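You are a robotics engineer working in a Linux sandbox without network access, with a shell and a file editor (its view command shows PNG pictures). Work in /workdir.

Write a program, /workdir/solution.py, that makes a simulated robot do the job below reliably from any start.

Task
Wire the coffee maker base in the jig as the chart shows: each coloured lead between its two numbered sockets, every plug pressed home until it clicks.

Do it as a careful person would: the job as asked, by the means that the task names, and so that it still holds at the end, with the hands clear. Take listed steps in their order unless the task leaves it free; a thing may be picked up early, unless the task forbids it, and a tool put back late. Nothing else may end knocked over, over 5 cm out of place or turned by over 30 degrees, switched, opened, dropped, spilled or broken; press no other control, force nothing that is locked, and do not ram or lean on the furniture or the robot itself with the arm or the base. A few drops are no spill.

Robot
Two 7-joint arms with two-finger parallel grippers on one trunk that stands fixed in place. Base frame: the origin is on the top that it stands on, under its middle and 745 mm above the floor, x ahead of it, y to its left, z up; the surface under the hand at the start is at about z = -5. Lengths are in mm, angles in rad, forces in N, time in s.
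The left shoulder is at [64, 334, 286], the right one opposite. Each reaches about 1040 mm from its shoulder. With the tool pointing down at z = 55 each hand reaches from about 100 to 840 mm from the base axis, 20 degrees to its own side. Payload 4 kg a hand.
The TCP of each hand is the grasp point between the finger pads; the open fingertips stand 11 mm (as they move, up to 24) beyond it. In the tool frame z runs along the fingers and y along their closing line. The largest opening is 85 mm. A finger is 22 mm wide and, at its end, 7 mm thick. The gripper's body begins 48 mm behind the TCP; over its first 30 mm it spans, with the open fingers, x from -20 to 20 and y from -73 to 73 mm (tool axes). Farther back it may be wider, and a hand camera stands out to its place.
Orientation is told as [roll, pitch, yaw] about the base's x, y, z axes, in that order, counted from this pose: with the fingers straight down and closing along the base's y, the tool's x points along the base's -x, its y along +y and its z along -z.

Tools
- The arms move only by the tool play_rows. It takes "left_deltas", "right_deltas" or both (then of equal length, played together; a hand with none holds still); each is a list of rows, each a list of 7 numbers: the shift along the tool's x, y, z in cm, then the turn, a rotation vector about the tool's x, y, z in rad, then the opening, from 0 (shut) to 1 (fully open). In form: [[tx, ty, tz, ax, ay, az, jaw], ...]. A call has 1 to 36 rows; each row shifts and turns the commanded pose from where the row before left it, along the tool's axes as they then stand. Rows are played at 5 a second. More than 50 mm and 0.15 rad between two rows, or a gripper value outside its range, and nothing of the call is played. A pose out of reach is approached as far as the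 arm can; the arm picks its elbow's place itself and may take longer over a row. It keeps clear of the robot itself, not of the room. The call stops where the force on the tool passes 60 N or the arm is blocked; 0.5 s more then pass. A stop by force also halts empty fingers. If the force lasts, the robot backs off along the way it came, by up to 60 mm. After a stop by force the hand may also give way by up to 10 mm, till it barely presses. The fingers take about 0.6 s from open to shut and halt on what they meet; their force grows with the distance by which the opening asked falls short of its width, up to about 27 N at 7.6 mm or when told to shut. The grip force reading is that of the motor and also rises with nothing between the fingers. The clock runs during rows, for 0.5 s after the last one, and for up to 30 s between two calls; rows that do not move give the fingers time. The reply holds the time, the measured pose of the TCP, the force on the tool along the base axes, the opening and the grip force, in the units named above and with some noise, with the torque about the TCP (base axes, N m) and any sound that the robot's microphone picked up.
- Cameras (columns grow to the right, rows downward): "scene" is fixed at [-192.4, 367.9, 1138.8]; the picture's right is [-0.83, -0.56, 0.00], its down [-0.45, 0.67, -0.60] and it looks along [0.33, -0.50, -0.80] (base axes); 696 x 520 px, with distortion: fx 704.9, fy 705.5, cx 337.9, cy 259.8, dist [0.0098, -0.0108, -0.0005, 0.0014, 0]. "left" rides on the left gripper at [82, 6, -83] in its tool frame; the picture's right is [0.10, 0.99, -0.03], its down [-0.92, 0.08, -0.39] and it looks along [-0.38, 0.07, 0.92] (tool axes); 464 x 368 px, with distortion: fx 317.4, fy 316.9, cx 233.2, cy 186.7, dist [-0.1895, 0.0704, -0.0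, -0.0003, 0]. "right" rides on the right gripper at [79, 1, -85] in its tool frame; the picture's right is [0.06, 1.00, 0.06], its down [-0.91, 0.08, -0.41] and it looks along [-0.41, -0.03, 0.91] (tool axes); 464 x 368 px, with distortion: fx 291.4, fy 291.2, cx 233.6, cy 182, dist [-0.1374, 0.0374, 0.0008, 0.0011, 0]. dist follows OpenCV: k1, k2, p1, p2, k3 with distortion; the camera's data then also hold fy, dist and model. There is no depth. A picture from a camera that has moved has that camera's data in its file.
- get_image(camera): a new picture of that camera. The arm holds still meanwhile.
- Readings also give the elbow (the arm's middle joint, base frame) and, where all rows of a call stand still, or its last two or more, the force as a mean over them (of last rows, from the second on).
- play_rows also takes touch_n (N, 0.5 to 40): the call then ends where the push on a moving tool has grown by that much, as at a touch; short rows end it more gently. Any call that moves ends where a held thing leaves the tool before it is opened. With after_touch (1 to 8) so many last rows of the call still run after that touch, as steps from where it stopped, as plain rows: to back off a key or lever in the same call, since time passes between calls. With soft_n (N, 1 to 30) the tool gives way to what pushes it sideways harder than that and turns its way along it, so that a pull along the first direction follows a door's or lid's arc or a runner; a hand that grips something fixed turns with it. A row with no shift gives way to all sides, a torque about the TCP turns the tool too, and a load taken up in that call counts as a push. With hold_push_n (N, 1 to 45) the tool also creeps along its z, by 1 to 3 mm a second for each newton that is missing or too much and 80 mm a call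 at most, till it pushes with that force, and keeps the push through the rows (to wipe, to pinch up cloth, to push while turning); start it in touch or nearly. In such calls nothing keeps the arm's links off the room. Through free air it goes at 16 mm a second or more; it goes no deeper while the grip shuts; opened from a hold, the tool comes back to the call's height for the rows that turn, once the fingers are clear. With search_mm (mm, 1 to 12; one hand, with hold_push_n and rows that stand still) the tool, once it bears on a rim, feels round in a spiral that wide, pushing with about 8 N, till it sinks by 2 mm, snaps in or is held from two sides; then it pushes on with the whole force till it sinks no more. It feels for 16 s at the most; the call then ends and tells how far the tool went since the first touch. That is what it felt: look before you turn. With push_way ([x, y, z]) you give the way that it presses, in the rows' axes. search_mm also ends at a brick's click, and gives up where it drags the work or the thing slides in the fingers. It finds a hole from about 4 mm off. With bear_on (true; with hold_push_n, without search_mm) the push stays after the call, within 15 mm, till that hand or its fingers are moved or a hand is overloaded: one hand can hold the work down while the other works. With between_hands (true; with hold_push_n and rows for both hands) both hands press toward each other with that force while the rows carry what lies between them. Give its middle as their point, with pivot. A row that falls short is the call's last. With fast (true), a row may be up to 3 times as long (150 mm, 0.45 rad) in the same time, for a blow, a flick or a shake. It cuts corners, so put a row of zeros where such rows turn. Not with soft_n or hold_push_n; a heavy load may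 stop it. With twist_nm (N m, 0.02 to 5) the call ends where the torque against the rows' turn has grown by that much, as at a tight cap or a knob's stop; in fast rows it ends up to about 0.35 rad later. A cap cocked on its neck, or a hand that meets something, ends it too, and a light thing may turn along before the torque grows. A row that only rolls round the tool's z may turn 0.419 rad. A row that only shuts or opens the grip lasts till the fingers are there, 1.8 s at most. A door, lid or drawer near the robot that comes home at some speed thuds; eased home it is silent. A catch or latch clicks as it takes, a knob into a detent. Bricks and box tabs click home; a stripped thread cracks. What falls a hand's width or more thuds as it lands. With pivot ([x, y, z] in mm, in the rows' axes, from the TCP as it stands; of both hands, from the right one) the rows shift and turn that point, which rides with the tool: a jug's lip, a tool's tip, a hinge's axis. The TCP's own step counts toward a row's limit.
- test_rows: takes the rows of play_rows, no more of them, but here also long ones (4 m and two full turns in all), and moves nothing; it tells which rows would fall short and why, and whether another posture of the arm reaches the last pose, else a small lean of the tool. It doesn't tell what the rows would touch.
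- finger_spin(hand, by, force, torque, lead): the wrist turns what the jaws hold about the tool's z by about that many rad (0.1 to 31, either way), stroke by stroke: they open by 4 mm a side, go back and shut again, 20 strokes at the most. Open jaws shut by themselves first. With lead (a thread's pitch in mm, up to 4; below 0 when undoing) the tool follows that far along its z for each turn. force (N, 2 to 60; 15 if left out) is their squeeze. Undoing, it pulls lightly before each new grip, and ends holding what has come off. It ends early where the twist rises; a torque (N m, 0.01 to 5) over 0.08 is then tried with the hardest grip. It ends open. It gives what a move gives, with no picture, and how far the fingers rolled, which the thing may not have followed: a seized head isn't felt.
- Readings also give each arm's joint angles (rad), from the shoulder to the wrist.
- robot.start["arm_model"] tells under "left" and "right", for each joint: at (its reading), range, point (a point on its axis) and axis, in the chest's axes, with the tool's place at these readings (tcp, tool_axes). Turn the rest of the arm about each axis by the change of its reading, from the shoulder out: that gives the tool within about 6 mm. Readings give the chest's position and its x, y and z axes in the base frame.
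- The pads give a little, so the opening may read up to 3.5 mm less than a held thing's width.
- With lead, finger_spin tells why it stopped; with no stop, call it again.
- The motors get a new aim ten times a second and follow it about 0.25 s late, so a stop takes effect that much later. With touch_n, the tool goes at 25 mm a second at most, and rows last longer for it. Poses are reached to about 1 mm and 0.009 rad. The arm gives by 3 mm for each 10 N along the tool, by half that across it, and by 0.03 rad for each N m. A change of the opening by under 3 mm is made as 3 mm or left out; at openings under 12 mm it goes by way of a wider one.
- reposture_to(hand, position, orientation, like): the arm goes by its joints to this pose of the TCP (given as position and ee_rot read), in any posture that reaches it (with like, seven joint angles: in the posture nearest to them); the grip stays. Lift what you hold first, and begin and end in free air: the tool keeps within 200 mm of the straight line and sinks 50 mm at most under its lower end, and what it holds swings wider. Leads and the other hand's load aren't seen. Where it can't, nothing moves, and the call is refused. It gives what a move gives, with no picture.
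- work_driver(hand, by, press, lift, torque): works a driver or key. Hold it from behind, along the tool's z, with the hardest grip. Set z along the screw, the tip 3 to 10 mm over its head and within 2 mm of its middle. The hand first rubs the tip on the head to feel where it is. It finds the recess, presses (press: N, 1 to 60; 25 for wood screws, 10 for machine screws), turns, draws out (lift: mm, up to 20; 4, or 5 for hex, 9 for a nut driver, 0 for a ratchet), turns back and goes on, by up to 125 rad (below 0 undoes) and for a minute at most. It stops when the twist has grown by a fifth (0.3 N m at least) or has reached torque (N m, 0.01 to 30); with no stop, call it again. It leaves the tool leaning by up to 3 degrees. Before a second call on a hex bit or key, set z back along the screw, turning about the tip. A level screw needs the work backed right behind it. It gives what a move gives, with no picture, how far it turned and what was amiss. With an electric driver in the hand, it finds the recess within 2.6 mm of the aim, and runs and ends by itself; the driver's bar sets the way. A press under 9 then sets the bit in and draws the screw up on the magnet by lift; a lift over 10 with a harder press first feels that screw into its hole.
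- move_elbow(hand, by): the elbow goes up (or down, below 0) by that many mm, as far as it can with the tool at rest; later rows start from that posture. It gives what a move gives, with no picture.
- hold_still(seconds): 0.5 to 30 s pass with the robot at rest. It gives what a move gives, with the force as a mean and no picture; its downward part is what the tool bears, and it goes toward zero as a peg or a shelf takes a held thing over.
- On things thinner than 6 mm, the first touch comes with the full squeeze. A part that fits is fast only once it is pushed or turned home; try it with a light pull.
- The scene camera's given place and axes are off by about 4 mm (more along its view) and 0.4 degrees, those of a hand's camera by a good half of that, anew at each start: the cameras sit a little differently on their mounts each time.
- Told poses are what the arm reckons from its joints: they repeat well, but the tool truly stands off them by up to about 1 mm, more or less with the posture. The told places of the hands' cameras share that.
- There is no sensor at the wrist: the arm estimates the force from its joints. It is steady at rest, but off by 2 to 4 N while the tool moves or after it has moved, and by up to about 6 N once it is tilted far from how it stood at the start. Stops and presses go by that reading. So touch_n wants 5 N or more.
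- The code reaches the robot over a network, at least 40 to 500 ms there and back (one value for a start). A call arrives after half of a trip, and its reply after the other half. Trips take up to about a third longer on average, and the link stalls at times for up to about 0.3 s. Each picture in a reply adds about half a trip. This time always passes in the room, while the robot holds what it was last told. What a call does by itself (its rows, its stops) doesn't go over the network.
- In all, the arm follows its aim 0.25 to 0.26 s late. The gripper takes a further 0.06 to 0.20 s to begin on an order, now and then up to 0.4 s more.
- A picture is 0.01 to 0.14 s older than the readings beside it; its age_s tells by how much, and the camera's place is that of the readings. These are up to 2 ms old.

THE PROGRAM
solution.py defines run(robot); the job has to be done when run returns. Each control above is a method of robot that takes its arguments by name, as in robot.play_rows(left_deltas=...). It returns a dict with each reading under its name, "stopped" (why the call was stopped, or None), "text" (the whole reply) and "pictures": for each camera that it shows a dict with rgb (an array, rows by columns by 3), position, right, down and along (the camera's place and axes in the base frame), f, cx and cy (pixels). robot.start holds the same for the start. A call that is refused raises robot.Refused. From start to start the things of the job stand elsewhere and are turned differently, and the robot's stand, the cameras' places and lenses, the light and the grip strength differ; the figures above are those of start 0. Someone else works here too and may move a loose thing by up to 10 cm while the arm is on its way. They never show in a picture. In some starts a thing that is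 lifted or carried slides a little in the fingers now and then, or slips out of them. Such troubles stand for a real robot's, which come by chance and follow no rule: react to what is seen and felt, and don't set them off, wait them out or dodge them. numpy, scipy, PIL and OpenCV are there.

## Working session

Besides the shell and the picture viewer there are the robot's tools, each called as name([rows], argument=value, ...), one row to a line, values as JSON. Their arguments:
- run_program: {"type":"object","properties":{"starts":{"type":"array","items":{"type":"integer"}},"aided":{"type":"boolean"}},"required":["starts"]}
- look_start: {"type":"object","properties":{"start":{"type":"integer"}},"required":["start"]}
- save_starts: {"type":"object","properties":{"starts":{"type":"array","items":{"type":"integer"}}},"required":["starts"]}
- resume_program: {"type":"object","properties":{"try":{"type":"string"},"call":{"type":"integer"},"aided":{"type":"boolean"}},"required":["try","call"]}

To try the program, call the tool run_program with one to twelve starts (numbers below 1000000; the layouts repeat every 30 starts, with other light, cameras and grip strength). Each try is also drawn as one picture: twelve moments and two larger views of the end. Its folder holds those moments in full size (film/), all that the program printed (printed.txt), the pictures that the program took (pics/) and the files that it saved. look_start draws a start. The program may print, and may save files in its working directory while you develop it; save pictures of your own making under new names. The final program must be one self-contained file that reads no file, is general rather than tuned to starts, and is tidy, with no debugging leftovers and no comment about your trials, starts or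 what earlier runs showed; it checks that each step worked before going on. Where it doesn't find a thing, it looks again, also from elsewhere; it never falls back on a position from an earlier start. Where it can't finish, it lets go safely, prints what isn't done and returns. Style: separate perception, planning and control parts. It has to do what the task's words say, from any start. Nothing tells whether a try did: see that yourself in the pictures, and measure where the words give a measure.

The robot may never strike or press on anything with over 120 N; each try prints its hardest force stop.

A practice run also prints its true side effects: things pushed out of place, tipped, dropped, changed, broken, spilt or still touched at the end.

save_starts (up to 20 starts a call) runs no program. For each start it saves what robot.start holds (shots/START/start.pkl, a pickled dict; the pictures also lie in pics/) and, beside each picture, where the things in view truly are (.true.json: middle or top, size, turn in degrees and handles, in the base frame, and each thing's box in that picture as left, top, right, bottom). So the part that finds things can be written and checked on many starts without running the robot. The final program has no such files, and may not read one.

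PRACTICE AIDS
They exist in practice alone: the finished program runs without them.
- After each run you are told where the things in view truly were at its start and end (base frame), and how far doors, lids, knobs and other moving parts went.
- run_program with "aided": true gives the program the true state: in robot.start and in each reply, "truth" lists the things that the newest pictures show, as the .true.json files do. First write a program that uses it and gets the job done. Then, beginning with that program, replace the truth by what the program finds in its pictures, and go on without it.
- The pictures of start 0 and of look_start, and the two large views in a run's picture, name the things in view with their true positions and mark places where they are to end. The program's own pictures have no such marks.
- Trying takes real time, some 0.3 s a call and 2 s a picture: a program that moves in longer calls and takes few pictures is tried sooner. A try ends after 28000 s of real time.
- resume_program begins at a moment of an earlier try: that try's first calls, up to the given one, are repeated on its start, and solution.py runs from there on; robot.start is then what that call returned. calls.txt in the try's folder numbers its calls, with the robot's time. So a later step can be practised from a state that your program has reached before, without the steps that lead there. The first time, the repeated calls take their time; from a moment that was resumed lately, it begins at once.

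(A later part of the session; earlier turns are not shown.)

```bash
cd /workdir && cat src/52_cords.py src/54_grasps.py src/55_handover.py src/56_laying.py
```

```text
@dataclass
class CordShapes:
    """For each of many cases, the several shapes in which a cord could come to rest, seen from above."""
    lines: np.ndarray  # points along each shape, as x + iy
    turnings: np.ndarray  # how far its heading turns from the first plug to the second
    strains: np.ndarray  # its bending energy; 1 for a half circle
    ends: tuple

    @property
    def strain(self):
        return self.strains.min(-1)

    @property
    def turning(self):
        return np.take_along_axis(self.turnings, self.strains.argmin(-1)[..., None], -1)[..., 0]

    def distance(self, points):
        """The level distance of points from the likeliest shape of a single case."""
        return np.abs(self.lines[self.strains.argmin()] - (points[..., :1] + 1j * points[..., 1:2])).min(-1)

    def cost(self, keep_off):
        """How unwelcome each case is: strained, or likely near places given as (point, radius, margin, weight)."""
        def nearness(lines, point, radius, margin, weight):
            gap = np.abs(lines - complex(*point[:2])).min(-1) - radius
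            return weight * (np.exp(-(np.maximum(gap, 0) / margin) ** 2) - np.minimum(gap, 0) / 40)

        costs = (sum(nearness(self.lines, *place) for place in keep_off)
                 + sum(nearness(self.lines[..., 5:-5], end, 8, 14, 1.5) for end in self.ends))
        return 0.6 * self.strain + np.max(costs * np.exp(2 * (self.strain[..., None] - self.strains)), -1)


def cord_shapes(first, first_heading, second, second_heading, turning=None):
    """The level shapes of a cord between two plugs, for many headings of their sleeves and, if known, turnings."""
    start, end = (h[..., None] for h in np.broadcast_arrays(first_heading, second_heading))
    origin = complex(*first[:2]) + SLEEVE_END[1] * np.exp(1j * start)
    chord = (complex(*second[:2]) + SLEEVE_END[1] * np.exp(1j * end) - origin) / CORD_LENGTH
    t, orders = (np.arange(40) + 0.5) / 40, np.arange(1, 6)
    waves = np.sin(np.pi * orders[:, None] * t)
    turning = (end + np.pi - start) % (2 * np.pi) - (0, 2 * np.pi) if turning is None else turning[..., None]
    turning = np.repeat(turning, 4, -1)
    bends = np.zeros(turning.shape + orders.shape)
    bends[..., :2] = CORNERS[:turning.shape[-1], 1:]
    for _ in range(30):
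        way = np.exp(1j * (start[..., None] + turning[..., None] * t + bends @ waves))
        miss, slope = chord - way.mean(-1), 1j * way @ waves.T / len(t)
        slope = np.stack([slope.real, slope.imag], -2)
        eased = np.swapaxes(slope / orders ** 2, -1, -2)
        wanted = slope @ bends[..., None] + np.stack([miss.real, miss.imag], -1)[..., None]
        step = (eased @ np.linalg.solve(slope @ eased + 1e-5 * np.eye(2), wanted))[..., 0] - bends
        bends += 0.5 * step / np.maximum(1, norm(step))[..., None]
    strain = (turning / np.pi) ** 2 + np.sum((orders * bends) ** 2, -1) / 2 + 60 * np.abs(miss)
    return CordShapes(origin[..., None] + np.cumsum(way, -1) * CORD_LENGTH / len(t), turning, strain, (first, second))


def cord_between(plug, mate):
    return cord_shapes(plug.middle, plug.heading, mate.middle, mate.heading, np.array(mate.winding - plug.winding))


def first_winding(jig, plug, mate, cord=np.zeros((1, 3))):
    """A plug's winding while its lead lies as it was laid out: in one loop that points away from the jig.

    Points along the cord, if given, tell which way round the plug has turned from there.
    """
    outward = jig.pose.R[:, 1] * np.sign(jig.pose.inward((plug.middle + mate.middle) / 2)[1])
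    slider = Plug(plug.colour, plug.pose, plug.scale)
    for way in unit(np.diff(cord[:16], axis=0)):
        slider.move_to(Pose(R=swing(slider.pose.R[:, 1], way) @ slider.pose.R))
    return (wrap(slider.heading - heading(outward)) - slider.winding
            + np.pi / 2 * np.sign(np.cross(outward, plug.middle - mate.middle)[2]))


HEADINGS = np.radians(np.arange(-180, 180, 15))
ENTRY = 26.0  # the last straight stretch of the hand's way to a grasp
RELEASE = 8.0  # how much wider than a thing the fingers open to leave it


@functools.lru_cache
def plug_grasps(scale):
    """All ways to hold a plug with its pin free: the tool's places and axes in the plug's frame, and their costs."""
    width = 2 * BODY_HALF[0] * scale
    tip = fingertip_reach(width)
    sleeve = Rod(SLEEVE_END * scale * UP, SLEEVE_END * scale * (1, 2, 1), SLEEVE_RADIUS * scale)
    across, up = np.meshgrid(np.linspace(-5, 5, 11), np.linspace(1.5, 18.5, 18))
    fingers = finger_points(width, width)
    grasps = []
    for quarter, tilt in itertools.product(range(4), np.radians(np.arange(-70, 71, 10))):
        upright = rot_z(quarter * np.pi / 2) @ TOOL_DOWN
        face = scale * (across.reshape(-1, 1) * upright[:, 0] + up.reshape(-1, 1) * UP)
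        R = upright @ rot((0, tilt, 0))
        short_of_sleeve = (BODY_MIDDLE - SLEEVE_END)[2] * np.cos(tilt) - SLEEVE_RADIUS - 1.1
        for side, depth in itertools.product((0, -1.7, 1.7, -3.5, 3.5, -7, 7, -10, 10), (short_of_sleeve, 0, 2.5, 5.5)):
            tool = Pose(BODY_MIDDLE * scale + R @ (side, 0, depth * scale - tip), R)
            local, points = tool.inward(face), tool.outward(fingers)
            held = np.mean((np.abs(local[:, 0]) < FINGER_HALF_WIDTH) & (local[:, 2] < tip))
            if held > 0.17 and points[:, 2].min() > 2.5 and sleeve.distance(points).min() > 0.9:
                hides_pin = R[1, 0] > 0.3
                grasps.append((tool.p, R, 3 * (1 - held) ** 2 + 0.8 * abs(tilt) + 0.03 * abs(side) + 0.5 * hides_pin))
    return tuple(map(np.array, zip(*grasps)))


def pose_cost(space, p, R, shut, wide):
    """The cost of working with the tool at many poses, between two openings; infinite where it can't be done."""
    cost = np.full(len(p), np.inf)
    slack = space.reach.slack(p, R)
    lift = np.maximum(0, 10 - space.headroom(p, R, wide))[:, None] * UP
    slack = np.minimum(slack, space.reach.slack(p + lift, R) + 5)
    chosen = np.flatnonzero((slack > 0) & (R[:, 2, 2] < -0.3))
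    hand = np.minimum(*(space.clearance(p[chosen] + by, R[chosen]) for by in (0, lift[chosen])))
    chosen, hand = chosen[hand > 2], hand[hand > 2]
    fingers = space.distance(placed(finger_points(shut, wide), p[chosen], R[chosen])).min(-1)
    cost[chosen] = (np.where(fingers > 0.8, 2.5 * np.exp(-np.abs(fingers) / 1.2), np.inf) + 1.5 * np.exp(-hand / 8)
                    + 2 * np.exp(-slack[chosen] / 20) + 1.5 * (1 + R[chosen, 2, 2]))
    return cost


def entry_way(R):
    """The direction from which the open fingers come onto a thing: upward, but along the pads."""
    return unit(UP - R[..., 1] * R[..., 2:, 1])


def snag_costs(cords, p, R, opening, harmless=np.False_):
    """For many grasps, the cost of the points of cords that would lie between the fingers or under them."""
    x, y, z = np.moveaxis((cords - p[:, None]) @ R, -1, 0)
    beside = np.abs(y) - opening / 2
    met = (np.abs(x) < FINGER_HALF_WIDTH + 1) & (z > -20) & (z < fingertip_reach(opening) + 1) & ~harmless
    return 6 * np.tanh(np.sum(met & (beside < 1.5), -1) / 12) + 1.5 * np.tanh(np.sum(met & (beside < 8), -1) / 20)


def pick_costs(space, plug, cords):
    """For each way to hold a plug: the cost of picking it up so, and the opening to come with."""
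    p, R, cost = plug_grasps(plug.scale)
    p, R = plug.pose.outward(p), plug.pose.R @ R
    openings = plug.width + np.array([14.0, 9.0, 5.0])
    costs = np.array([pose_cost(space, p, R, plug.width, opening) + extra
                      for opening, extra in zip(openings, (0, 0.2, 0.7))])
    for row, opening in zip(costs, openings):
        for back in (0.3 * ENTRY, ENTRY):
            fingers = placed(finger_points(opening, opening), p + back * entry_way(R), R)
            row[space.distance(fingers).min(-1) < 0.8] = np.inf
    cords = cords[norm(cords - plug.middle) < 55]
    cost = cost + snag_costs(cords, p, R, openings[1], norm(cords - plug.at(SLEEVE_END)) < 12)
    return cost + costs.min(0), openings[costs.argmin(0)]


@dataclass
class Move:
    """One arm takes a plug: by its body to a hole, by its sleeve to the other hand, or by its cord into the open."""
    cost: float
    arm: object
    plug: Plug
    hold: Pose  # of the tool, in the plug's frame
    opening: float
    goal: Pose  # of the plug
    turn: float  # about the vertical on the way; None if either way round will do
    socket: int = 0
    dangle: float = 0.0  # the length of cord between the fingers and the plug
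    onward: "Move" = None  # what the other hand does with the plug once it is held out at the goal

    @property
    def grasp(self):
        return self.plug.pose @ self.hold


def later_work(cell, colour):
    """The places that a lead's cord should keep off."""
    taken = {plug.socket for plug in cell.plugs}.union(cell.chart.wiring[colour])
    return ([(cell.jig.socket(number), 0, 24, 6) for number in SOCKETS if number not in taken]
            + [(plug.middle, 8, 10, 1.5) if plug.socket else (plug.middle, 8, 22, 3)
               for plug in cell.plugs if plug.colour != colour]
            + [(post.a, post.radius, 15, 3) for post in cell.posts])


def cord_costs(cell, plug, mate, place, headings):
    """For each heading of a plug at a new place: the cost of its cord's shape, and the turn that leads there."""
    end = cord_shapes(place, headings, mate.middle, mate.heading)
    turns = mate.winding - plug.winding - end.turning
    return end.cost(later_work(cell, plug.colour)) + 0.1 * turns ** 2, turns


def first_socket_costs(cell, plug, mate, hole, last):
    """The same for a lead's first plug; its mate turns a little in the rack, and will follow to the socket last."""
    turns, yields = wrap(HEADINGS - plug.heading), np.array([-1.0, 0.0, 1.0])
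    turning = mate.winding - plug.winding - turns[:, None]
    between = cord_shapes(hole, HEADINGS[:, None], mate.middle, mate.heading + yields, turning + yields)
    end = cord_shapes(hole, HEADINGS[:, None], last, HEADINGS)
    return ((end.cost(later_work(cell, plug.colour)) + 0.1 * (end.turning - turning) ** 2).min(1)
            + 0.5 * between.strain.min(1) + (norm(hole - mate.middle) / 190) ** 4 + 0.1 * turns ** 2), turns


def hole_targets(cell, plug):
    """Where a plug could go: its lead's free sockets and, if it lies loose, the racks' free holes.

    For each hole and heading: the plug's place and axes, the socket's number, the cost, and the turn on the way.
    """
    jig, mate = cell.jig, cell.mate(plug)
    others = np.array([other.middle for other in cell.plugs if other is not plug])
    targets = []
    for number, last in itertools.permutations(cell.chart.wiring[plug.colour]):
        hole = jig.socket(number)
        if not mate.socket:
            targets.append((hole, number, *first_socket_costs(cell, plug, mate, hole, jig.socket(last))))
        elif mate.socket == last:
            targets.append((hole, number, *cord_costs(cell, plug, mate, hole, HEADINGS)))
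    if not plug.stands_in(jig.holes()):
        for hole in jig.rack_holes():
            if norm(others - hole).min() > 24 and norm(hole - mate.middle) < 0.75 * CORD_LENGTH:
                costs, turns = cord_costs(cell, plug, mate, hole, HEADINGS)
                targets.append((hole, 0, costs + 2.5 + 5 * plug.racked, turns))
    holes, sockets, costs, turns = zip(*targets)
    return (np.repeat(holes, len(HEADINGS), 0), rot_z(np.tile(HEADINGS, len(holes)) - np.pi / 2),
            np.repeat(sockets, len(HEADINGS)), np.ravel(costs), np.ravel(turns))


def best_of_each_kind(costs, R, count):
    """The indices of the few cheapest usable grasps for each way to turn the tool."""
    usable = np.argsort(costs)[:np.isfinite(costs).sum()]
    kinds = np.unique(R[usable].reshape(-1, 9).round(3), axis=0, return_inverse=True)[1].ravel()
    return usable[np.array([np.sum(kinds[:i] == kind) < count for i, kind in enumerate(kinds)], bool)]


def put_costs(space, plug, targets, grasps):
    """The tool's places and axes, and the costs, for bringing a plug to each target (columns) in each grasp (rows)."""
    holes, goal_R, sockets, costs, _ = targets
    hold_p, hold_R, weakness = (part[grasps] for part in plug_grasps(plug.scale))
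    p, R = holes + np.einsum("tij,gj->gti", goal_R, hold_p), goal_R @ hold_R[:, None]
    cost = pose_cost(space, p.reshape(-1, 3), R.reshape(-1, 3, 3), plug.width, plug.width + RELEASE)
    return p, R, cost.reshape(p.shape[:2]) + costs + np.outer(weakness ** 2, sockets > 0)


def hole_moves(cell, plug, cords=np.zeros((0, 3))):
    """The ways to bring a plug into a hole, given points of the cords round it."""
    targets = holes, goal_R, sockets, _, turns = hole_targets(cell, plug)
    hold_p, hold_R, _ = plug_grasps(plug.scale)
    moves = []
    for arm in cell.arms:
        space = cell.space(arm, plug)
        pick_cost, openings = pick_costs(space, plug, cords)
        grasps = best_of_each_kind(pick_cost, hold_R, 3)
        p, R, cost = put_costs(space, plug, targets, grasps)
        turned = space.reach.turn(plug.pose.outward(hold_p[grasps, None]), plug.pose.R @ hold_R[grasps, None], p, R)
        wrong_way = np.abs(turned - turns) > np.pi
        cost += pick_cost[grasps, None] + 4 * wrong_way
        for _ in range(16):
            if np.isfinite(cost).any():
                best = row, target = np.unravel_index(cost.argmin(), cost.shape)
                grasp = grasps[row]
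                moves.append(Move(cost[best], arm, plug, Pose(hold_p[grasp], hold_R[grasp]), openings[grasp],
                                  Pose(holes[target], goal_R[target]), None if wrong_way[best] else turns[target],
                                  int(sockets[target])))
                cost[(norm(norm(R - R[best])) < 0.3) & (norm(holes - holes[target]) < 1)] = np.inf
    return moves


PINCH = 13.0  # the opening with which the fingers come onto a sleeve or a cord
STANDOFF = 80.0  # how far one hand keeps straight behind its grasp when it comes to the other one, or leaves it


@functools.lru_cache
def sleeve_grasps(scale):
    """All ways to pinch a plug's sleeve: the tool's places and axes in the plug's frame, and their costs."""
    root, end = SLEEVE_END * (1, BODY_HALF[1] / SLEEVE_END[1], 1) * scale, SLEEVE_END * scale
    face = np.array([(x, BODY_HALF[1], z) for x in range(-7, 8) for z in range(21)]) * scale
    tip, grasps = fingertip_reach(2 * SLEEVE_RADIUS), []
    for roll, pitch, flip, depth in itertools.product(HEADINGS, np.radians(range(-30, 21, 10)), (-1, 1), (1, 2.5, 4)):
        R = rot((0, roll, 0)) @ rot((-pitch, 0, 0)) @ rot_z(-flip * np.pi / 2) @ TOOL_DOWN
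        tool = Pose((root + 2 * end) / 3 + R[:, 2] * (depth - tip), R)
        beside = tool.inward(face)
        edge = np.max(flip * beside[beside[:, 2] < tip + 1, 0]) + 1.2
        held = flip * tool.inward(end)[0] - edge
        if held > 2.5:
            grasps.append((tool.outward((flip * (edge + FINGER_HALF_WIDTH), 0, 0)), R, 1.5 / depth + 20 / held ** 2))
    return tuple(map(np.array, zip(*grasps)))


def crowding(first, second, opening):
    """The cost of the nearness of two hands at one plug: the first on its sleeve, the second round its body."""
    balls = [tool.outward(HAND_BALLS[:, :3]) for tool in (first, second)]
    hands = np.min(norm(balls[0][:, None] - balls[1]) - HAND_BALLS[:, 3:] - HAND_BALLS[:, 3])
    points = second.outward(finger_points(2 * BODY_HALF[0], opening))
    fingers = min(box.distance(points).min() for box in finger_boxes(first, PINCH))
    return 3 * np.exp(-hands / 12) + 8 * np.exp(-fingers / 2) if hands > 5 and fingers > 2.5 else np.inf


def offers(cell, plug):
    """Poses in which to hold out a fallen plug, half stood up: places and axes, costs, and the turns on the way.

    Low ones are better while its mate stands in a rack, since a raised cord levers the mate out.
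    """
    mate, side = cell.mate(plug), np.sign(plug.pose.R[2, 0])
    spots = plane_grid(cell.jig.pose, 135, 225, 45).reshape(-1, 3)
    apart = norm(spots - mate.middle)
    spot_costs = norm(spots - plug.middle) / 100 + (apart / 170) ** 4 + (50 / apart) ** 4
    leans = [rot((pitch, 0, 0)) @ rot((0, -side * roll, 0)) for pitch in (-0.35, 0, 0.35) for roll in (0.55, 0.8, 1.05)]
    turns = np.radians(np.arange(-240, 241, 20))
    axes = (rot_z(plug.heading + turns - np.pi / 2)[:, None] @ np.array(leans)).reshape(-1, 3, 3)
    found = []
    for i in np.argsort(spot_costs)[:16]:
        cord = cord_shapes(spots[i], plug.heading + turns, mate.middle, mate.heading,
                           mate.winding - plug.winding - turns)
        for height, lever in ((55, 0), (90, 0 if mate.socket else 2)):
            costs = spot_costs[i] + 0.3 * cord.strain + 0.15 * turns ** 2 + lever
            found.append((spots[i] + height * UP - axes @ BODY_MIDDLE, axes, *np.repeat([costs, turns], len(leans), 1)))
    return tuple(map(np.concatenate, zip(*found)))


def hovering_cost(space, p, R, opening):
    """The cost of holding the tool in free air at many poses; infinite where it can't be done."""
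    cost, slack = np.full(len(p), np.inf), space.reach.slack(p, R)
    chosen = np.flatnonzero((slack > 10) & (R[:, 2, 2] < -0.4))
    gap = space.travel_clearance(p[chosen], R[chosen], opening)
    cost[chosen] = np.where(gap > 8, 3 * np.exp(-np.abs(gap) / 12), np.inf) + 3 * np.exp(-slack[chosen] / 25)
    return cost + 6 * np.maximum(0, 0.25 - space.reach.fold(p, R[..., 2]))


def takeovers(cell, plug, arm, held_out, targets):
    """For some grasps from the back of a plug: the grasp, and for each offer the cost, best target and turn."""
    hold_p, hold_R, weakness = plug_grasps(plug.scale)
    p, R, _, turns = held_out
    space = cell.space(arm, plug)
    fronts = placed(finger_points(plug.width, plug.width), hold_p, hold_R)[..., 1].max(-1)
    grasps = np.unique(np.concatenate([
        best_of_each_kind(np.where((hold_R[:, 1, 0] < -0.75) & (fronts < front), weakness, np.inf), hold_R, 1)
        for front in (5.5, 2.5, 0)]))
    for grasp, end_p, end_R, put in zip(grasps, *put_costs(space, plug, targets, grasps)):
        tool_p, tool_R = p + R @ hold_p[grasp], R @ hold_R[grasp]
        cost = hovering_cost(space, tool_p, tool_R, 2 * plug.width) + weakness[grasp]
        to_turn = targets[-1] - turns[:, None]
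        wrong_way = np.abs(space.reach.turn(tool_p[:, None], tool_R[:, None], end_p, end_R) - to_turn) > np.pi
        put = put + 0.05 * to_turn ** 2 + 8 * wrong_way
        best = np.arange(len(p)), put.argmin(1)
        yield (Pose(hold_p[grasp], hold_R[grasp]), cost + put[best], best[1],
               np.where(wrong_way[best], None, to_turn[best]))


def handover_moves(cell, plug, cords):
    """The ways to lift a fallen plug by its sleeve, for the other hand to take it by its body to a hole."""
    targets = holes, goal_R, sockets, _, _ = hole_targets(cell, plug)
    held_out = offer_p, offer_R, offer_costs, turns = offers(cell, plug)
    hold_p, hold_R, weakness = sleeve_grasps(plug.scale)
    p, R = plug.pose.outward(hold_p), plug.pose.R @ hold_R
    weakness = weakness + snag_costs(cords, p, R, PINCH)
    moves = []
    for giver, taker in itertools.permutations(cell.arms):
        space = cell.space(giver, plug)
        pick_cost = weakness + pose_cost(space, p, R, 2 * SLEEVE_RADIUS, PINCH)
        pinches = best_of_each_kind(pick_cost, R, 1)[:10]
        takes = list(takeovers(cell, plug, taker, held_out, targets)) if len(pinches) else []
        for i in pinches:
            pinch, tool_p, tool_R = Pose(hold_p[i], hold_R[i]), offer_p + offer_R @ hold_p[i], offer_R @ hold_R[i]
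            give_cost = pick_cost[i] + offer_costs + hovering_cost(space, tool_p, tool_R, PINCH)
            give_cost[np.abs(space.reach.turn(p[i], R[i], tool_p, tool_R) - turns) > np.pi] = np.inf
            for hold, take_cost, best_target, onward_turns in takes:
                costs = give_cost + take_cost + crowding(pinch, hold, 2 * plug.width)
                wrists = (giver.reach.wrist(tool_p, tool_R[..., 2])
                          - taker.reach.wrist(offer_p + offer_R @ hold.p, offer_R @ hold.R[:, 2]))
                uncrossed = unit(wrists) @ unit(giver.reach.shoulder - taker.reach.shoulder)
                costs += np.where(uncrossed > 0.2, 1 - uncrossed, np.inf)
                best = costs.argmin()
                if np.isfinite(costs[best]):
                    target = best_target[best]
                    onward = Move(0.0, taker, plug, hold, 2 * plug.width, Pose(holes[target], goal_R[target]),
                                  onward_turns[best], int(sockets[target]))
                    moves.append(Move(costs[best] / 2 + 1, giver, plug, pinch, PINCH, Pose(offer_p[best], offer_R[best]),
                                      turns[best], onward=onward))
    return moves


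LAYING = 16.0  # what it costs that a plug which is laid down has to be taken up again


def open_spots(cell, plug, mate, cord):
    """Places on the bench or a rack, within a cord's reach, where a plug would lie clear; and their costs.

    Pushing a plug toward its own cord costs extra, since that buckles the cord into loops.
    """
    jig, space = cell.jig, cell.space(cell.arms[0], plug)
    flat = jig.pose.shifted(plug.width / 2 * UP)
    bench = plane_grid(flat, 175, 300, 25).reshape(-1, 3)
    gaps = Space(space.reach, -np.inf, [], space.work + space.room).distance(bench)
    racks = flat.outward([(x * jig.scale, side * (RACK_OFFSET - 2), RACK_HALF[2] * jig.scale)
                          for side in (-1, 1) for x in range(-75, 76, 15)])
    others = np.array([other.middle for other in cell.plugs if other is not plug])
    spots, gaps = np.r_[bench, racks], np.r_[gaps, np.minimum(norm(racks[:, None] - others).min(1) - 10, 30)]
    pushes = np.maximum(0, (spots - plug.middle) @ unit((cord.mean(0) - plug.middle) * (1, 1, 0)))
    costs = 3 * np.exp(-gaps / 20) + norm(spots - plug.middle) / 100 + (pushes / 55) ** 2
    costs += sum(4 * np.exp(-norm(spots - spot) / 50) for spot in plug.laid)
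    for colour in LEAD_COLOURS.keys() - {plug.colour}:
        if len(cell.lead(colour)) == 2:
            costs += 5 * np.exp(-(cord_between(*cell.lead(colour)).distance(spots) / 35) ** 2)
    chosen = np.flatnonzero((gaps > 24) & (norm(spots - mate.middle) < 0.75 * CORD_LENGTH))
    chosen = chosen[np.argsort(costs[chosen])[:50]]
    return spots[chosen], costs[chosen]


def resting_places(cell, plug, cord):
    """The best ways to lay a plug down so that a hand can get at it: cost, place and turn."""
    mate = cell.mate(plug)
    spots, spot_costs = open_spots(cell, plug, mate, cord)
    if not len(spots):
        return []
    costs, turns = np.swapaxes([cord_costs(cell, plug, mate, spot, plug.heading + HEADINGS) for spot in spots], 0, 1)
    costs += spot_costs[:, None]
    places, rank = [], costs.copy()
    for _ in range(30):
        best = spot, _ = np.unravel_index(rank.argmin(), rank.shape)
        places.append((costs[best] + LAYING, spots[spot], turns[best]))
        rank += 0.7 * (norm(spots - spots[spot]) < 60)[:, None] * (np.abs(turns - turns[best]) < 0.4)
        rank[best] = np.inf
    return places


def cord_grasps(plug, cord):
    """Ways to pinch a cord, given as points from its plug on: the tool's places and axes, costs and lengths of cord."""
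    line = np.r_[plug.at(SLEEVE_END + np.outer((-8, -4, 0, 4), (0, 1, 0))), cord[2:]]
    lengths = np.cumsum(np.r_[-8, norm(np.diff(line, axis=0))])
    leans = [(rot((0, pitch, 0)) @ rot((roll, 0, 0)), abs(roll))
             for pitch, roll in itertools.product((0, -0.25, 0.25, -0.5, 0.5), repeat=2)]
    grasps = []
    for i in range(3, max(4, len(line) - 2), 2):
        stretch = line[i - 3:i + 4]
        along = unit(stretch[-1] - stretch[0])
        crooked = np.ptp(stretch @ level(heading(along) + np.pi / 2))
        for flip, (lean, awry), (depth, risk) in itertools.product((0, np.pi), leans, ((7, 0), (4.5, 0.4), (2.5, 1.5))):
            R = rot_z(heading(along) + flip) @ TOOL_DOWN @ lean
            grasps.append((line[i] - R[:, 2] * (fingertip_reach(PINCH) - depth), R,
                           awry + risk + lengths[i] / 15 + crooked / 4 + along[2] ** 2, lengths[i]))
    return tuple(map(np.array, zip(*grasps)))


def cord_moves(cell, plug, cord, cords):
    """The ways to take a plug by its cord, and by no other stretch of cord, and lay it down in the open."""
    gaps = norm(cords[:, None] - cord)
    along = np.where(gaps.min(1) < 4.5, np.cumsum(np.r_[0, norm(np.diff(cord, axis=0))])[gaps.argmin(1)], np.inf)
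    along[plug.sleeve().distance(cords) < 2] = 0
    grasps, places, moves = cord_grasps(plug, cord), resting_places(cell, plug, cord), []
    lowest = plug.at(np.r_[BODY_MIDDLE + CORNERS * BODY_HALF, [-PIN_LENGTH * UP]])[:, 2].min()
    for arm in cell.arms:
        space = cell.space(arm, plug)
        beside_plug = Space(space.reach, space.bench, space.work + [plug.body()], space.room)
        pick_cost = grasps[2] + pose_cost(beside_plug, *grasps[:2], 0, PINCH)
        usable = np.isfinite(pick_cost)
        p, R, _, lengths = (part[usable] for part in grasps)
        pick_cost[usable] += 1.5 * snag_costs(cords, p, R, PINCH, np.abs(along - lengths[:, None]) < 40)
        chosen = np.argsort(pick_cost)[:min(150, usable.sum())]
        p, R, _, lengths = (part[chosen] for part in grasps)
        for place_cost, spot, turn in places:
            middle = spot + (plug.middle[2] - lowest - plug.width / 2 + 1) * UP
            end_p, end_R = (p - plug.middle) @ rot_z(turn).T + middle, rot_z(turn) @ R
            lifts = np.maximum(0, space.bench + 4 - placed(finger_points(0, PINCH), end_p, end_R)[..., 2].min(-1))
            cost = place_cost + pick_cost[chosen] + pose_cost(space, end_p + lifts[:, None] * UP, end_R, 0, PINCH)
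            cost[np.abs(space.reach.turn(p, R, end_p, end_R) - turn) > np.pi] = np.inf
            for i in np.argsort(cost)[:min(3, np.isfinite(cost).sum())]:
                goal = plug_at(plug.colour, middle + lifts[i] * UP, rot_z(turn) @ plug.pose.R, plug.scale).pose
                moves.append(Move(cost[i], arm, plug, plug.pose.inverse() @ Pose(p[i], R[i]), PINCH, goal, turn,
                                  dangle=lengths[i]))
    return moves
```

```bash
cd /workdir && cat src/58_pins.py src/70_arm.py src/72_cell.py src/74_scout.py; cat dev/hooks.py dev/n.sh dev/build.sh dev/ed.py
```

```text
class PinGuesses:
    """How far the tip of a held plug's pin may be from where it is thought to be.

    Many guesses, some with the plug slid and turned in the fingers, are weighed by what is seen and felt.
    """

    COUNT = 40000

    def __init__(self, closing):
        self.rng = rng = np.random.default_rng(0)
        sideways, shape = unit(np.cross(closing, UP)), (self.COUNT, 1)
        slid = rng.random(shape) < 0.4
        self.body = (rng.standard_t(4, (self.COUNT, 3)) * (0.45, 0.45, 0.35)
                     + slid * (rng.normal(0, 0.8, shape) * sideways - np.abs(rng.normal(0, 3, shape)) * UP))
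        self.tip = self.body + rng.standard_t(3, shape) * np.where(slid, 1.3, 0.2) * sideways
        self.weights = np.ones(self.COUNT)

    def weigh(self, deviations):
        self.weights *= (1 + deviations ** 2 / 4) ** -2.5
        self.weights /= self.weights.sum()

    def see(self, offset, across):
        self.weigh((self.body @ across - offset) / 0.55)

    def feel(self, reached):
        """The tip, as thought, was stopped at this place from the middle of the hole."""
        tip = reached + self.tip
        off = norm(tip[:, :2])
        self.weights[off < CATCH] *= 0.1
        self.weigh((tip[:, 2] + 0.5 + FUNNEL_SLOPE * np.clip(FUNNEL - off, 0, FUNNEL - CATCH)) / 0.3)
        self.tip += 0.08 * self.rng.standard_t(2, self.tip.shape).clip(-40, 40)

    def likeliest(self):
        edges = np.arange(-8.1, 8.2, 0.2)
        density = ndimage.gaussian_filter(np.histogram2d(*self.tip.T[:2], edges, weights=self.weights)[0], 3)
        spot = edges[list(np.unravel_index(density.argmax(), density.shape))] + 0.1
        return np.r_[spot, np.average(self.tip[:, 2], weights=self.weights * np.exp(-norm(self.tip[:, :2] - spot)))]


# =============================================================================
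# Control
# =============================================================================

MAX_OPENING = 85.0
TOUCH, PROBE, PUSH, HARDEST = 10.0, 28.0, 40.0, 50.0  # forces: to notice a thing, to try a socket, to push a plug home


class Setback(Exception):
    """A step didn't work out."""


class Link:
    """The robot's controls, with the newest readings and a count of the clicks heard."""

    def __init__(self, robot):
        self.robot = robot
        self.readings = dict(robot.start)
        self.sounds = []  #D
        self.clicks = 0

    def call(self, control, **arguments):
        try:
            reply = getattr(self.robot, control)(**arguments)
        except self.robot.Refused as refusal:
            raise Setback(f"{control} was refused: {refusal}") from refusal
        self.readings.update(reply)
        self.sounds += [line for line in reply["text"].splitlines() if line.startswith("heard")]  #D
        self.clicks += any(line.startswith("heard") and ("snap" in line or "click" in line)
                           for line in reply["text"].splitlines())
        return reply


def rows_through(start, poses, opening):
    """The rows that take a hand's aim from start through the poses."""
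    rows = []
    for pose in poses:
        step = start.inverse() @ pose
        rows.append([*(step.p / 10).tolist(), *rot_vector(step.R).tolist(), float(opening) / MAX_OPENING])
        start = pose
    return rows


def paced(start, poses, step, turn):
    """Poses along the same way, at most step and turn apart, and slower at both ends."""
    knots = [start, *poses]
    marks = np.cumsum([0] + [max(norm(b.p - a.p) / step, a.angle_to(b) / turn, 1e-6) for a, b in zip(knots, poses)])
    speeds = np.ones(int(np.ceil(marks[-1])) + 1)
    speeds[[0, -1]] = 0.65, 0.35
    result = []
    for mark in np.cumsum(speeds) / speeds.sum() * marks[-1]:
        i = min(np.searchsorted(marks, mark) - 1, len(poses) - 1)
        part = (mark - marks[i]) / (marks[i + 1] - marks[i])
        whole = knots[i].inverse() @ knots[i + 1]
        result.append(knots[i] @ Pose(part * whole.p, rot(part * rot_vector(whole.R))))
    return result


class Arm:
    """One arm, with its gripper and camera."""

    def __init__(self, link, side):
        self.link, self.side = link, side
        chest = Pose(link.readings["chest position"], np.transpose(link.readings["chest axes"]))
        self.reach = Reach(link.readings["arm_model"][side], chest)
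        self.mount = Mount()
        self.aim = self.pose
        self.opening = min(self.width, MAX_OPENING)
        self.free_moves = 0
        self.view = View(link.robot.start["pictures"][side], self.mount, self.pose, self.width)

    def reading(self, name):
        return np.array(self.link.readings[f"{self.side}_{name}"], float)

    @property
    def pose(self):
        turn = Rotation.from_euler("xyz", self.reading("ee_rot")).as_matrix()
        return Pose(self.reading("position"), turn @ TOOL_DOWN)

    @property
    def width(self):
        return float(self.reading("width"))

    @property
    def force(self):
        return self.reading("ft_force")

    @property
    def spin(self):
        return float(self.reach.spin_sign * self.reading("joint angles")[6])

    @property
    def holding(self):
        return self.opening == 0

    @property
    def windup(self):
        """How far the upper arm or the forearm is rolled out of the plain posture."""
        return np.abs(self.reading("joint angles")[[2, 4]]).max()

    def solids(self):
        """Its hand and forearm, as they stand."""
        wrist = self.reach.wrist(self.aim.p, self.aim.R[:, 2])
        balls = zip(self.aim.outward(HAND_BALLS[:, :3]), HAND_BALLS[:, 3])
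        return (finger_boxes(self.aim, self.width) + [Rod(centre, centre, radius) for centre, radius in balls]
                + [Rod(wrist, self.reach.elbow(wrist), COLUMN_RADIUS + 10)])

    def look(self):
        reply = self.link.call("get_image", camera=self.side)
        self.view = View(reply["pictures"][self.side], self.mount, self.pose, self.width)
        return self.view

    def can_follow(self, *legs):
        """Whether the robot finds all of these ways, one after the other, within the arm's reach."""
        stride = 1 + sum(map(len, legs)) // (36 - len(legs))
        rows = rows_through(self.aim, [pose for leg in legs for pose in leg[::-stride][::-1]], self.opening)
        try:
            return "every row is in reach" in self.link.call("test_rows", **{f"{self.side}_deltas": rows})["text"]
        except Setback:
            return False

    def play(self, poses, **options):
        """Takes the aim through the poses, one to a row. Returns why the robot stopped early, or None."""
        for first in range(0, len(poses), 36):
            part = poses[first:first + 36]
            rows = rows_through(self.aim, part, self.opening)
            reply = self.link.call("play_rows", **{f"{self.side}_deltas": rows}, **options)
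            row = re.search(r"stopped in row (\d+).*on the row's line", reply["text"])
            if row:
                way = [self.aim, *part][:int(row[1]) + 1]
                along = next((unit(way[-1].p - pose.p) for pose in way[::-1] if norm(way[-1].p - pose.p) > 0.01), UP)
                self.aim = way[-1].shifted(along * ((self.pose.p - way[-1].p) @ along))
            else:
                self.aim = self.pose if reply["stopped"] or "now the measured" in reply["text"] else part[-1]
            if reply["stopped"]:
                return reply["stopped"]
        return None

    def follow(self, poses, step=45.0, turn=0.14, **options):
        """Moves through free air, and checks that the hand arrived."""
        stopped = self.play(paced(self.aim, poses, step, turn) + [poses[-1]], **options)
        if stopped or norm(self.pose.p - self.aim.p) > 9 or self.pose.angle_to(self.aim) > 0.06:
            self.aim, self.free_moves = self.pose, 0
            raise Setback(f"the {self.side} hand didn't arrive ({stopped or 'out of reach'})")
        self.free_moves += 1
        miss = self.aim.inverse() @ self.pose
        self.aim = self.aim.nudged(np.r_[miss.p, rot_vector(miss.R)] * max(1 / self.free_moves, 0.1))

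    def unwind(self, goal):
        """Goes to a pose by the joints, into the plain posture with the elbow up."""
        turn = self.reach.turn_sign * heading(goal.p - self.reach.shoulder)
        self.link.call("reposture_to", hand=self.side, position=goal.p.tolist(), like=[turn, 0.4, 0, 1.4, 0, 1.3, 0],
                       orientation=Rotation.from_matrix(goal.R @ TOOL_DOWN).as_euler("xyz").tolist())
        self.aim, self.free_moves = self.pose, 0

    def feel(self, by, force, step=1.5):
        """Shifts the hand until the push on it has grown by force. Returns whether it met something."""
        count = int(norm(by) / step) + 1
        return bool(self.play([self.aim.shifted(by * (i + 1) / count) for i in range(count)], touch_n=force))

    def close_in(self, goal, way, distances):
        """Comes toward a goal from the side way, taking a better aim at each of the distances from it.

        Returns whether it met something.
        """
        trim = np.zeros(3)
        for distance in distances:
            if self.feel(goal + distance * way + trim - self.aim.p, TOUCH, 3.0 if distance > 5 else 1.5):
                return True
            miss = goal - self.pose.p
            miss -= way * (miss @ way)
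            trim += np.clip(0.7 * miss, -1.5, 1.5)
            note('  close', distance, miss)  #D
        return False

    def grip(self, opening):
        self.opening = opening
        self.play([self.aim] * 2)

    def release(self):
        if self.holding:
            self.grip(max(self.width + RELEASE, PINCH))


BENCH_GUESS = -5.0
CLEAR_HEIGHT = 340.0  # of the TCP: over everything that stands on the bench


class Cell:
    """Both arms and what is known of the bench. A hand that holds nothing makes way for the other one."""

    def __init__(self, robot):
        self.link = Link(robot)
        self.arms = [Arm(self.link, side) for side in ("left", "right")]
        self.posts = [MAST[0]] + [Rod(arm.reach.shoulder * (1, 1, 0), arm.reach.shoulder + 20 * UP, COLUMN_RADIUS)
                                  for arm in self.arms]
        self.parked = set()
        self.survey = self.chart = None
        self.plugs, self.lost = [], []

    @property
    def jig(self):
        return self.survey.jig

    def other(self, arm):
        return self.arms[arm is self.arms[0]]

    def lead(self, colour):
        return [plug for plug in self.plugs if plug.colour == colour]

    def mate(self, plug):
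        return next(other for other in self.lead(plug.colour) if other is not plug)

    def lose(self, plug):
        """Takes a plug off the record, to be looked for again."""
        if plug in self.plugs:
            self.plugs.remove(plug)
            self.lost.append(plug)
            plug.socket = 0

    def space(self, arm, without=None):
        room = self.posts + MAST[1:]
        if self.survey is None:
            return Space(arm.reach, CLEAR_HEIGHT - TRAVEL_HEIGHT - 30, [], room)
        jig, idle = self.jig, self.other(arm)
        rest = idle.aim if idle.holding else self.rest_pose(idle)
        elbow = idle.reach.elbow(idle.reach.wrist(rest.p, rest.R[:, 2]))
        room += [Rod(idle.reach.shoulder, elbow, COLUMN_RADIUS + 10), *(idle.solids() if idle.holding else [])]
        room += [Box(jig.pose, (-230, side * 335, -50), (900, side * 900, 125)) for side in (-1, 1)]
        room.append(Box(jig.pose, (230, -900, -50), (900, -240, 125)))
        room.append(Box(jig.pose, (260, 240, -50), (900, 900, 300)))
        room.append(self.chart.box() if self.chart else Box(jig.pose, (110, -500, -50), (900, 500, 290)))
        work = [box for _, box in jig.parts]
        for plug in self.plugs:
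            if plug is not without:
                work += [plug.body(), plug.sleeve()]
        return Space(arm.reach, jig.bench, work, room)

    @staticmethod
    def rest_pose(arm):
        shoulder = arm.reach.shoulder
        p = (shoulder + 380 * level(-0.1 if arm.side == "left" else -1.1)) * (1, 1, 0) + (CLEAR_HEIGHT + 40) * UP
        return Pose(p, arm.reach.neutral(p, -UP) @ rot_z(np.clip(arm.spin, -1.5, 1.5)))

    def way_to(self, arm, goal, then=()):
        """A way from the hand's place to the goal that the robot can follow and go on from; or None."""
        space = self.space(arm)
        start = space.above(arm.aim, arm.opening)
        for poses, _ in routes(space, start, arm.spin, goal, arm.opening):
            if arm.can_follow([start], poses, *then):
                return [start, *poses]
        return None

    def travel(self, arm, goal):
        way = self.way_to(arm, goal)
        if way is not None:
            arm.follow(way)
        return way is not None

    def rise(self, arm):
        """Takes a hand straight up to the clear height, drawing it in where the arm is too short."""
        goal = arm.aim.shifted(UP * max(0.0, CLEAR_HEIGHT - arm.aim.p[2]))
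        poses = [arm.aim.shifted((goal.p - arm.aim.p) * part) for part in (0.33, 0.67, 1.0)]
        for pose in poses:
            while norm(arm.reach.wrist(pose.p, pose.R[:, 2]) - arm.reach.shoulder) > arm.reach.far - 15:
                pose.p += 5 * unit((arm.reach.shoulder - pose.p) * (1, 1, 0))
        arm.follow(poses)

    def park(self, arm, afresh=False):
        if afresh or (arm not in self.parked and (arm.windup > 1.4 or not self.travel(arm, self.rest_pose(arm)))):
            self.rise(arm)
            p = self.rest_pose(arm).p
            arm.unwind(Pose(p, arm.reach.neutral(p, -UP)))
            note('unwound', arm.side, arm.reading('joint angles'))  #D
        self.parked.add(arm)

    def engage(self, arm):
        self.park(self.other(arm))
        if arm.windup > 1.9:
            self.park(arm, afresh=True)
        self.parked.discard(arm)

    def look(self, arm):
        view = arm.look()
        self.survey.add(view, [plug.socket for plug in self.plugs])
        return view

    def vantage(self, arm, target, ranges, earlier=(), turned=False):
        return viewpoints(self.space(arm), self.jig, arm.aim, arm.spin, arm.view, target, ranges, earlier,
                          arm.opening, turned)

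    def look_at(self, arm, target, ranges, earlier=(), turned=False):
        """A new picture of a place, from another side than the earlier ones."""
        self.engage(arm)
        for pose in itertools.islice(self.vantage(arm, target, ranges, earlier, turned), 12):
            if self.travel(arm, pose):
                return self.look(arm)
        raise Setback(f"the {arm.side} hand finds no place to look from")


CLOSE, WIDE = (170, 195, 230), (270, 310)  # distances to look from


class Scout:
    """Takes the hands' cameras about to find the jig, the chart and the plugs."""

    def __init__(self, cell):
        self.cell = cell

    def find_jig(self):
        cell, (left, right) = self.cell, self.cell.arms
        for arm in cell.arms:
            cell.rise(arm)
        for arm, place in ((left, (230, -190)), (left, (330, -40)), (right, (380, -330)), (left, (330, 150))):
            cell.engage(arm)
            if cell.travel(arm, Pose((*place, CLEAR_HEIGHT), TOOL_DOWN)):
                jig = find_jig(arm.look(), BENCH_GUESS)
                if jig is not None:
                    survey = Survey(jig)
                    survey.add(arm.view)
                    if survey.views:
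                        cell.survey = survey
                        return
        raise Setback("the jig wasn't found")

    def read_chart(self):
        cell, (left, right) = self.cell, self.cell.arms
        for arm, place, yaw, pitch in ((left, (10, 30), 0, 0.6), (left, (10, -60), 0, 0.7), (left, (10, 120), 0, 0.7),
                                       (left, (0, 0), -0.4, 0.6), (left, (0, 0), 0.4, 0.6), (right, (30, 60), 0, 0.5)):
            cell.engage(arm)
            p = cell.jig.pose.outward((*place, CLEAR_HEIGHT - cell.jig.bench))
            if cell.travel(arm, Pose(p, rot_z(yaw) @ rot((0, -pitch, 0)) @ TOOL_DOWN)):
                cell.chart = read_chart(arm.look(), cell.jig.bench)
                if cell.chart is not None:
                    return
        raise Setback("the chart couldn't be read")

    def calibrate(self, arm):
        """Looks at the sockets from several sides, which shows where they are and how the camera sits."""
        cell = self.cell
        views = [view for view in cell.survey.views if view.mount is arm.mount]
        while len(views) < 4 or (len(views) < 8 and arm.mount.doubt > 0.8):
            views.append(cell.look_at(arm, cell.jig.socket(8), (200, 240, 290), views, turned=True))
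        balance_colours(views, cell.jig)
        note('cal', arm.side, len(views), cell.jig.state, arm.mount.doubt, arm.mount.cast, arm.mount.hue_shift)  #D

    def handiest(self, place):
        """The arms, with the one first that looks at a place most easily."""
        over = place + 120 * UP

        def ease(arm):
            return min(arm.reach.slack(over, arm.reach.neutral(over, -UP)), 20) - 30 * (arm in self.cell.parked)

        return sorted(self.cell.arms, key=ease, reverse=True)

    def record(self, seen):
        """Puts a plug on record, unless it is there already."""
        cell = self.cell
        if all(norm(plug.middle - seen.middle) > 12 for plug in cell.lead(seen.colour)):
            plug = min((plug for plug in cell.lost if plug.colour == seen.colour),
                       key=lambda plug: norm(plug.middle - seen.middle), default=seen)
            plug.move_to(seen.pose)
            cell.plugs.append(plug)
            if plug in cell.lost:
                cell.lost.remove(plug)
            else:
                for plug, mate in itertools.permutations(cell.lead(seen.colour), 2):
                    plug.winding = first_winding(cell.jig, plug, mate)

    def search(self, colours):
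        """Looks round until both plugs of each of these colours are on record."""
        cell, jig = self.cell, self.cell.jig

        def missing():
            return [colour for colour in colours if sum(plug.colour == colour for plug in cell.plugs) < 2]

        rounds = [(0, -165), (0, 165), (0, 0), (-110, -140), (110, -140), (110, 140), (-110, 140), (-130, 0),
                  (0, -280), (0, 280)]
        last_seen = [jig.pose.inward(plug.middle)[:2] for plug in cell.lost if plug.colour in colours]
        for place in jig.pose.outward([(*spot, 25) for spot in last_seen + rounds]):
            views = []
            for _ in range(3):
                if not missing():
                    return
                try:
                    views.append(cell.look_at(self.handiest(place)[0], place, WIDE, views))
                except Setback:
                    break
                for colour in missing():
                    for sighting in find_plugs(views, cell.jig, colour, place, 250):
                        note('search', colour, cell.jig.pose.inward(sighting.plug.middle), sighting.misfit)  #D
                        if sighting.misfit < 0.5 and colour in missing():
                            self.record(sighting.plug)
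                if len(views) > 1 and not any(plug.colour in missing() for plug in cell.plugs):
                    break
        if missing():
            raise Setback(f"not both plugs were found of: {', '.join(missing())}")

    def measure(self, plug, arm):
        """Finds how a plug lies, from close by, and returns the views. If it has gone, it is taken off the record."""
        cell, views, best = self.cell, [], None
        mates = [other for other in cell.plugs if other.colour == plug.colour and other is not plug]
        while len(views) < (5 if best else 3) and not (
                best and best.sure and (len(views) > 3 or best.plug.stands_in(cell.jig.holes()))):
            views.append(cell.look_at(arm, best.plug.middle if best else plug.middle, CLOSE, views))
            best = next((sighting for sighting in find_plugs(views[-4:], cell.jig, plug.colour, plug.middle, 40)
                         if sighting.misfit < 0.6
                         and all(norm(sighting.plug.middle - mate.middle) > 11 for mate in mates)), None)
        if best is None:
            cell.lose(plug)
            raise Setback(f"a {plug.colour} plug is no longer where it was")
        note('measure', arm.side, len(views), best.misfit, best.lead, best.views, truly(best.plug))  #D
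        plug.move_to(best.plug.pose)
        return views[-4:]

    def inspect(self):
        """Looks over the sockets, and takes those plugs off the record that are no longer in them."""
        cell, middle, views = self.cell, self.cell.jig.socket(8), []
        for _ in range(3):
            views.append(cell.look_at(self.handiest(middle)[0], middle, WIDE, views))
        for plug in [plug for plug in cell.plugs if plug.socket and not still_home(views, cell.jig, plug)]:
            note('NOT HOME', plug.colour, plug.socket)  #D
            cell.lose(plug)


# ---- dev hooks
import pickle as _pk, time as _tm, sys as _sys
np.set_printoptions(precision=1,suppress=True,linewidth=200)
_N=[0]; _T0=_tm.time(); TAG=['']; _LOG=open('calls.log','w')
_call=Link.call
def _c(self,control,**a):
    r=_call(self,control,**a); _N[0]+=1
    h=next((k.split('_')[0] for k in a if k.endswith('_deltas')),a.get('hand'))
    ex=[l for l in r['text'].split('\n') if not l.startswith(('left_','right_','clock','chest','left joints','right joints','taken','every row'))]
    o={k:v for k,v in a.items() if not k.endswith('_deltas')}
    s=f"#{_N[0]} {_tm.time()-_T0:.0f}s t={self.readings.get('clock')} {control} {h} {len(a.get(f'{h}_deltas',[]))} {o or ''}"
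    if h and h+'_position' in r: s+=f" p{r[h+'_position']} F{r[h+'_ft_force']} w{r[h+'_width']} q{np.round(r[h+'_joint angles'],2).tolist()}"
    print(s,ex or '',file=_LOG,flush=True)
    return r
Link.call=_c
_look=Arm.look
def _l(self):
    v=_look(self); R=self.link.readings
    _pk.dump(dict(pic=R['pictures'][self.side],side=self.side,p=v.tool.p,R=v.tool.R,w=v.opening,tag=TAG[0],truth=R.get('truth'),twist=self.mount.twist.copy(),jig=CELL[0].jig.state if CELL and CELL[0].survey else None),open(f'v{_N[0]:04d}.pkl','wb'))
    return v
Arm.look=_l
CELL=[]
_ci=Cell.__init__
def _ci2(self,robot): CELL.append(self); _ci(self,robot)
Cell.__init__=_ci2
_NOTES=open('notes.log','w')
def _fmt(x):
    if isinstance(x,(float,np.floating)): return f'{x:.2f}'
    if isinstance(x,np.ndarray): return '['+' '.join(f'{v:.2f}' if np.abs(x).max()<1.2 else f'{v:.1f}' for v in x.ravel())+']'
    if isinstance(x,tuple): return '('+' '.join(map(_fmt,x))+')'
    return str(x)
def note(*a): print(f'#{_N[0]}',*map(_fmt,a),file=_NOTES,flush=True)
def truly(plug):
    T=[t for t in CELL[0].link.readings.get('truth') or [] if t['name']==plug.colour+' plug']
    if not T: return ''
    c=plug.at((0,4,5)); t=min(T,key=lambda t:norm(c-t['centre'])); R=plug.pose.R
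    return f"err{_fmt(c-t['centre'])} yaw{np.degrees(wrap(heading(R[:,0])+np.pi-np.radians(t['yaw']))):.0f} tilt{np.degrees(plug.tilt):.0f}/{t['tilt']}"
def show(m,jig):
    a=m.plug.pose@m.hold; b=m.goal@m.hold
    return f"{m.cost:.1f} {m.arm.side[0]} x{jig.pose.inward(m.plug.middle)[0]:.0f}>{m.socket} h{np.degrees(heading(m.goal.R[:,1])):.0f} {'y' if abs(m.hold.R[1,1])>.5 else 'x'} t{np.degrees(np.arccos(min(1,-a.R[2,2]))):.0f}/{np.degrees(np.arccos(min(1,-b.R[2,2]))):.0f} turn{m.turn and round(np.degrees(m.turn))}"+(f" s{m.dangle:.0f} to{_fmt(jig.pose.inward(m.goal.p)[:2])}" if m.dangle else f" at{_fmt(jig.pose.inward(m.goal.p))} then {show(m.onward,jig)}" if m.onward else '')
_run=run
def run(robot):
    try: _run(robot)
    except Exception as e:
        import traceback; traceback.print_exc(file=_NOTES); _NOTES.flush(); print('EXC',repr(e)[:80])
#!/bin/bash
# n.sh run start from to
grep -v "search\|no way\|close\|press\|cal \|out of reach" /workdir/runs/$1_start$2/notes.log | awk -v a=$3 -v b=$4 '{n=substr($1,2)+0; if(n>=a&&n<=b)print}' | cut -c1-${5:-125}
#!/bin/bash
# build.sh [extra files]: dev build; with no extra files: final build without the #D lines
cd /workdir
if [ $# -eq 0 ]; then cat src/*.py | grep -v '#D$' > solution.py; else cat src/*.py "$@" > solution.py; fi
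python3 dev/lint.py
def sub(f,a,b,n=1):
    import glob
    if '/' not in f: f=glob.glob(f'/workdir/src/{f}*')[0]
    s=open(f).read(); assert a in s,(f,a); open(f,'w').write(s.replace(a,b,n))
def cut(f,a,b,new):
    """replace from a up to (not including) b; b None = to the end"""
    import glob
    if '/' not in f: f=glob.glob(f'/workdir/src/{f}*')[0]
    s=open(f).read(); i=s.index(a); j=s.index(b,i+1) if b else len(s); open(f,'w').write(s[:i]+new+s[j:])
```

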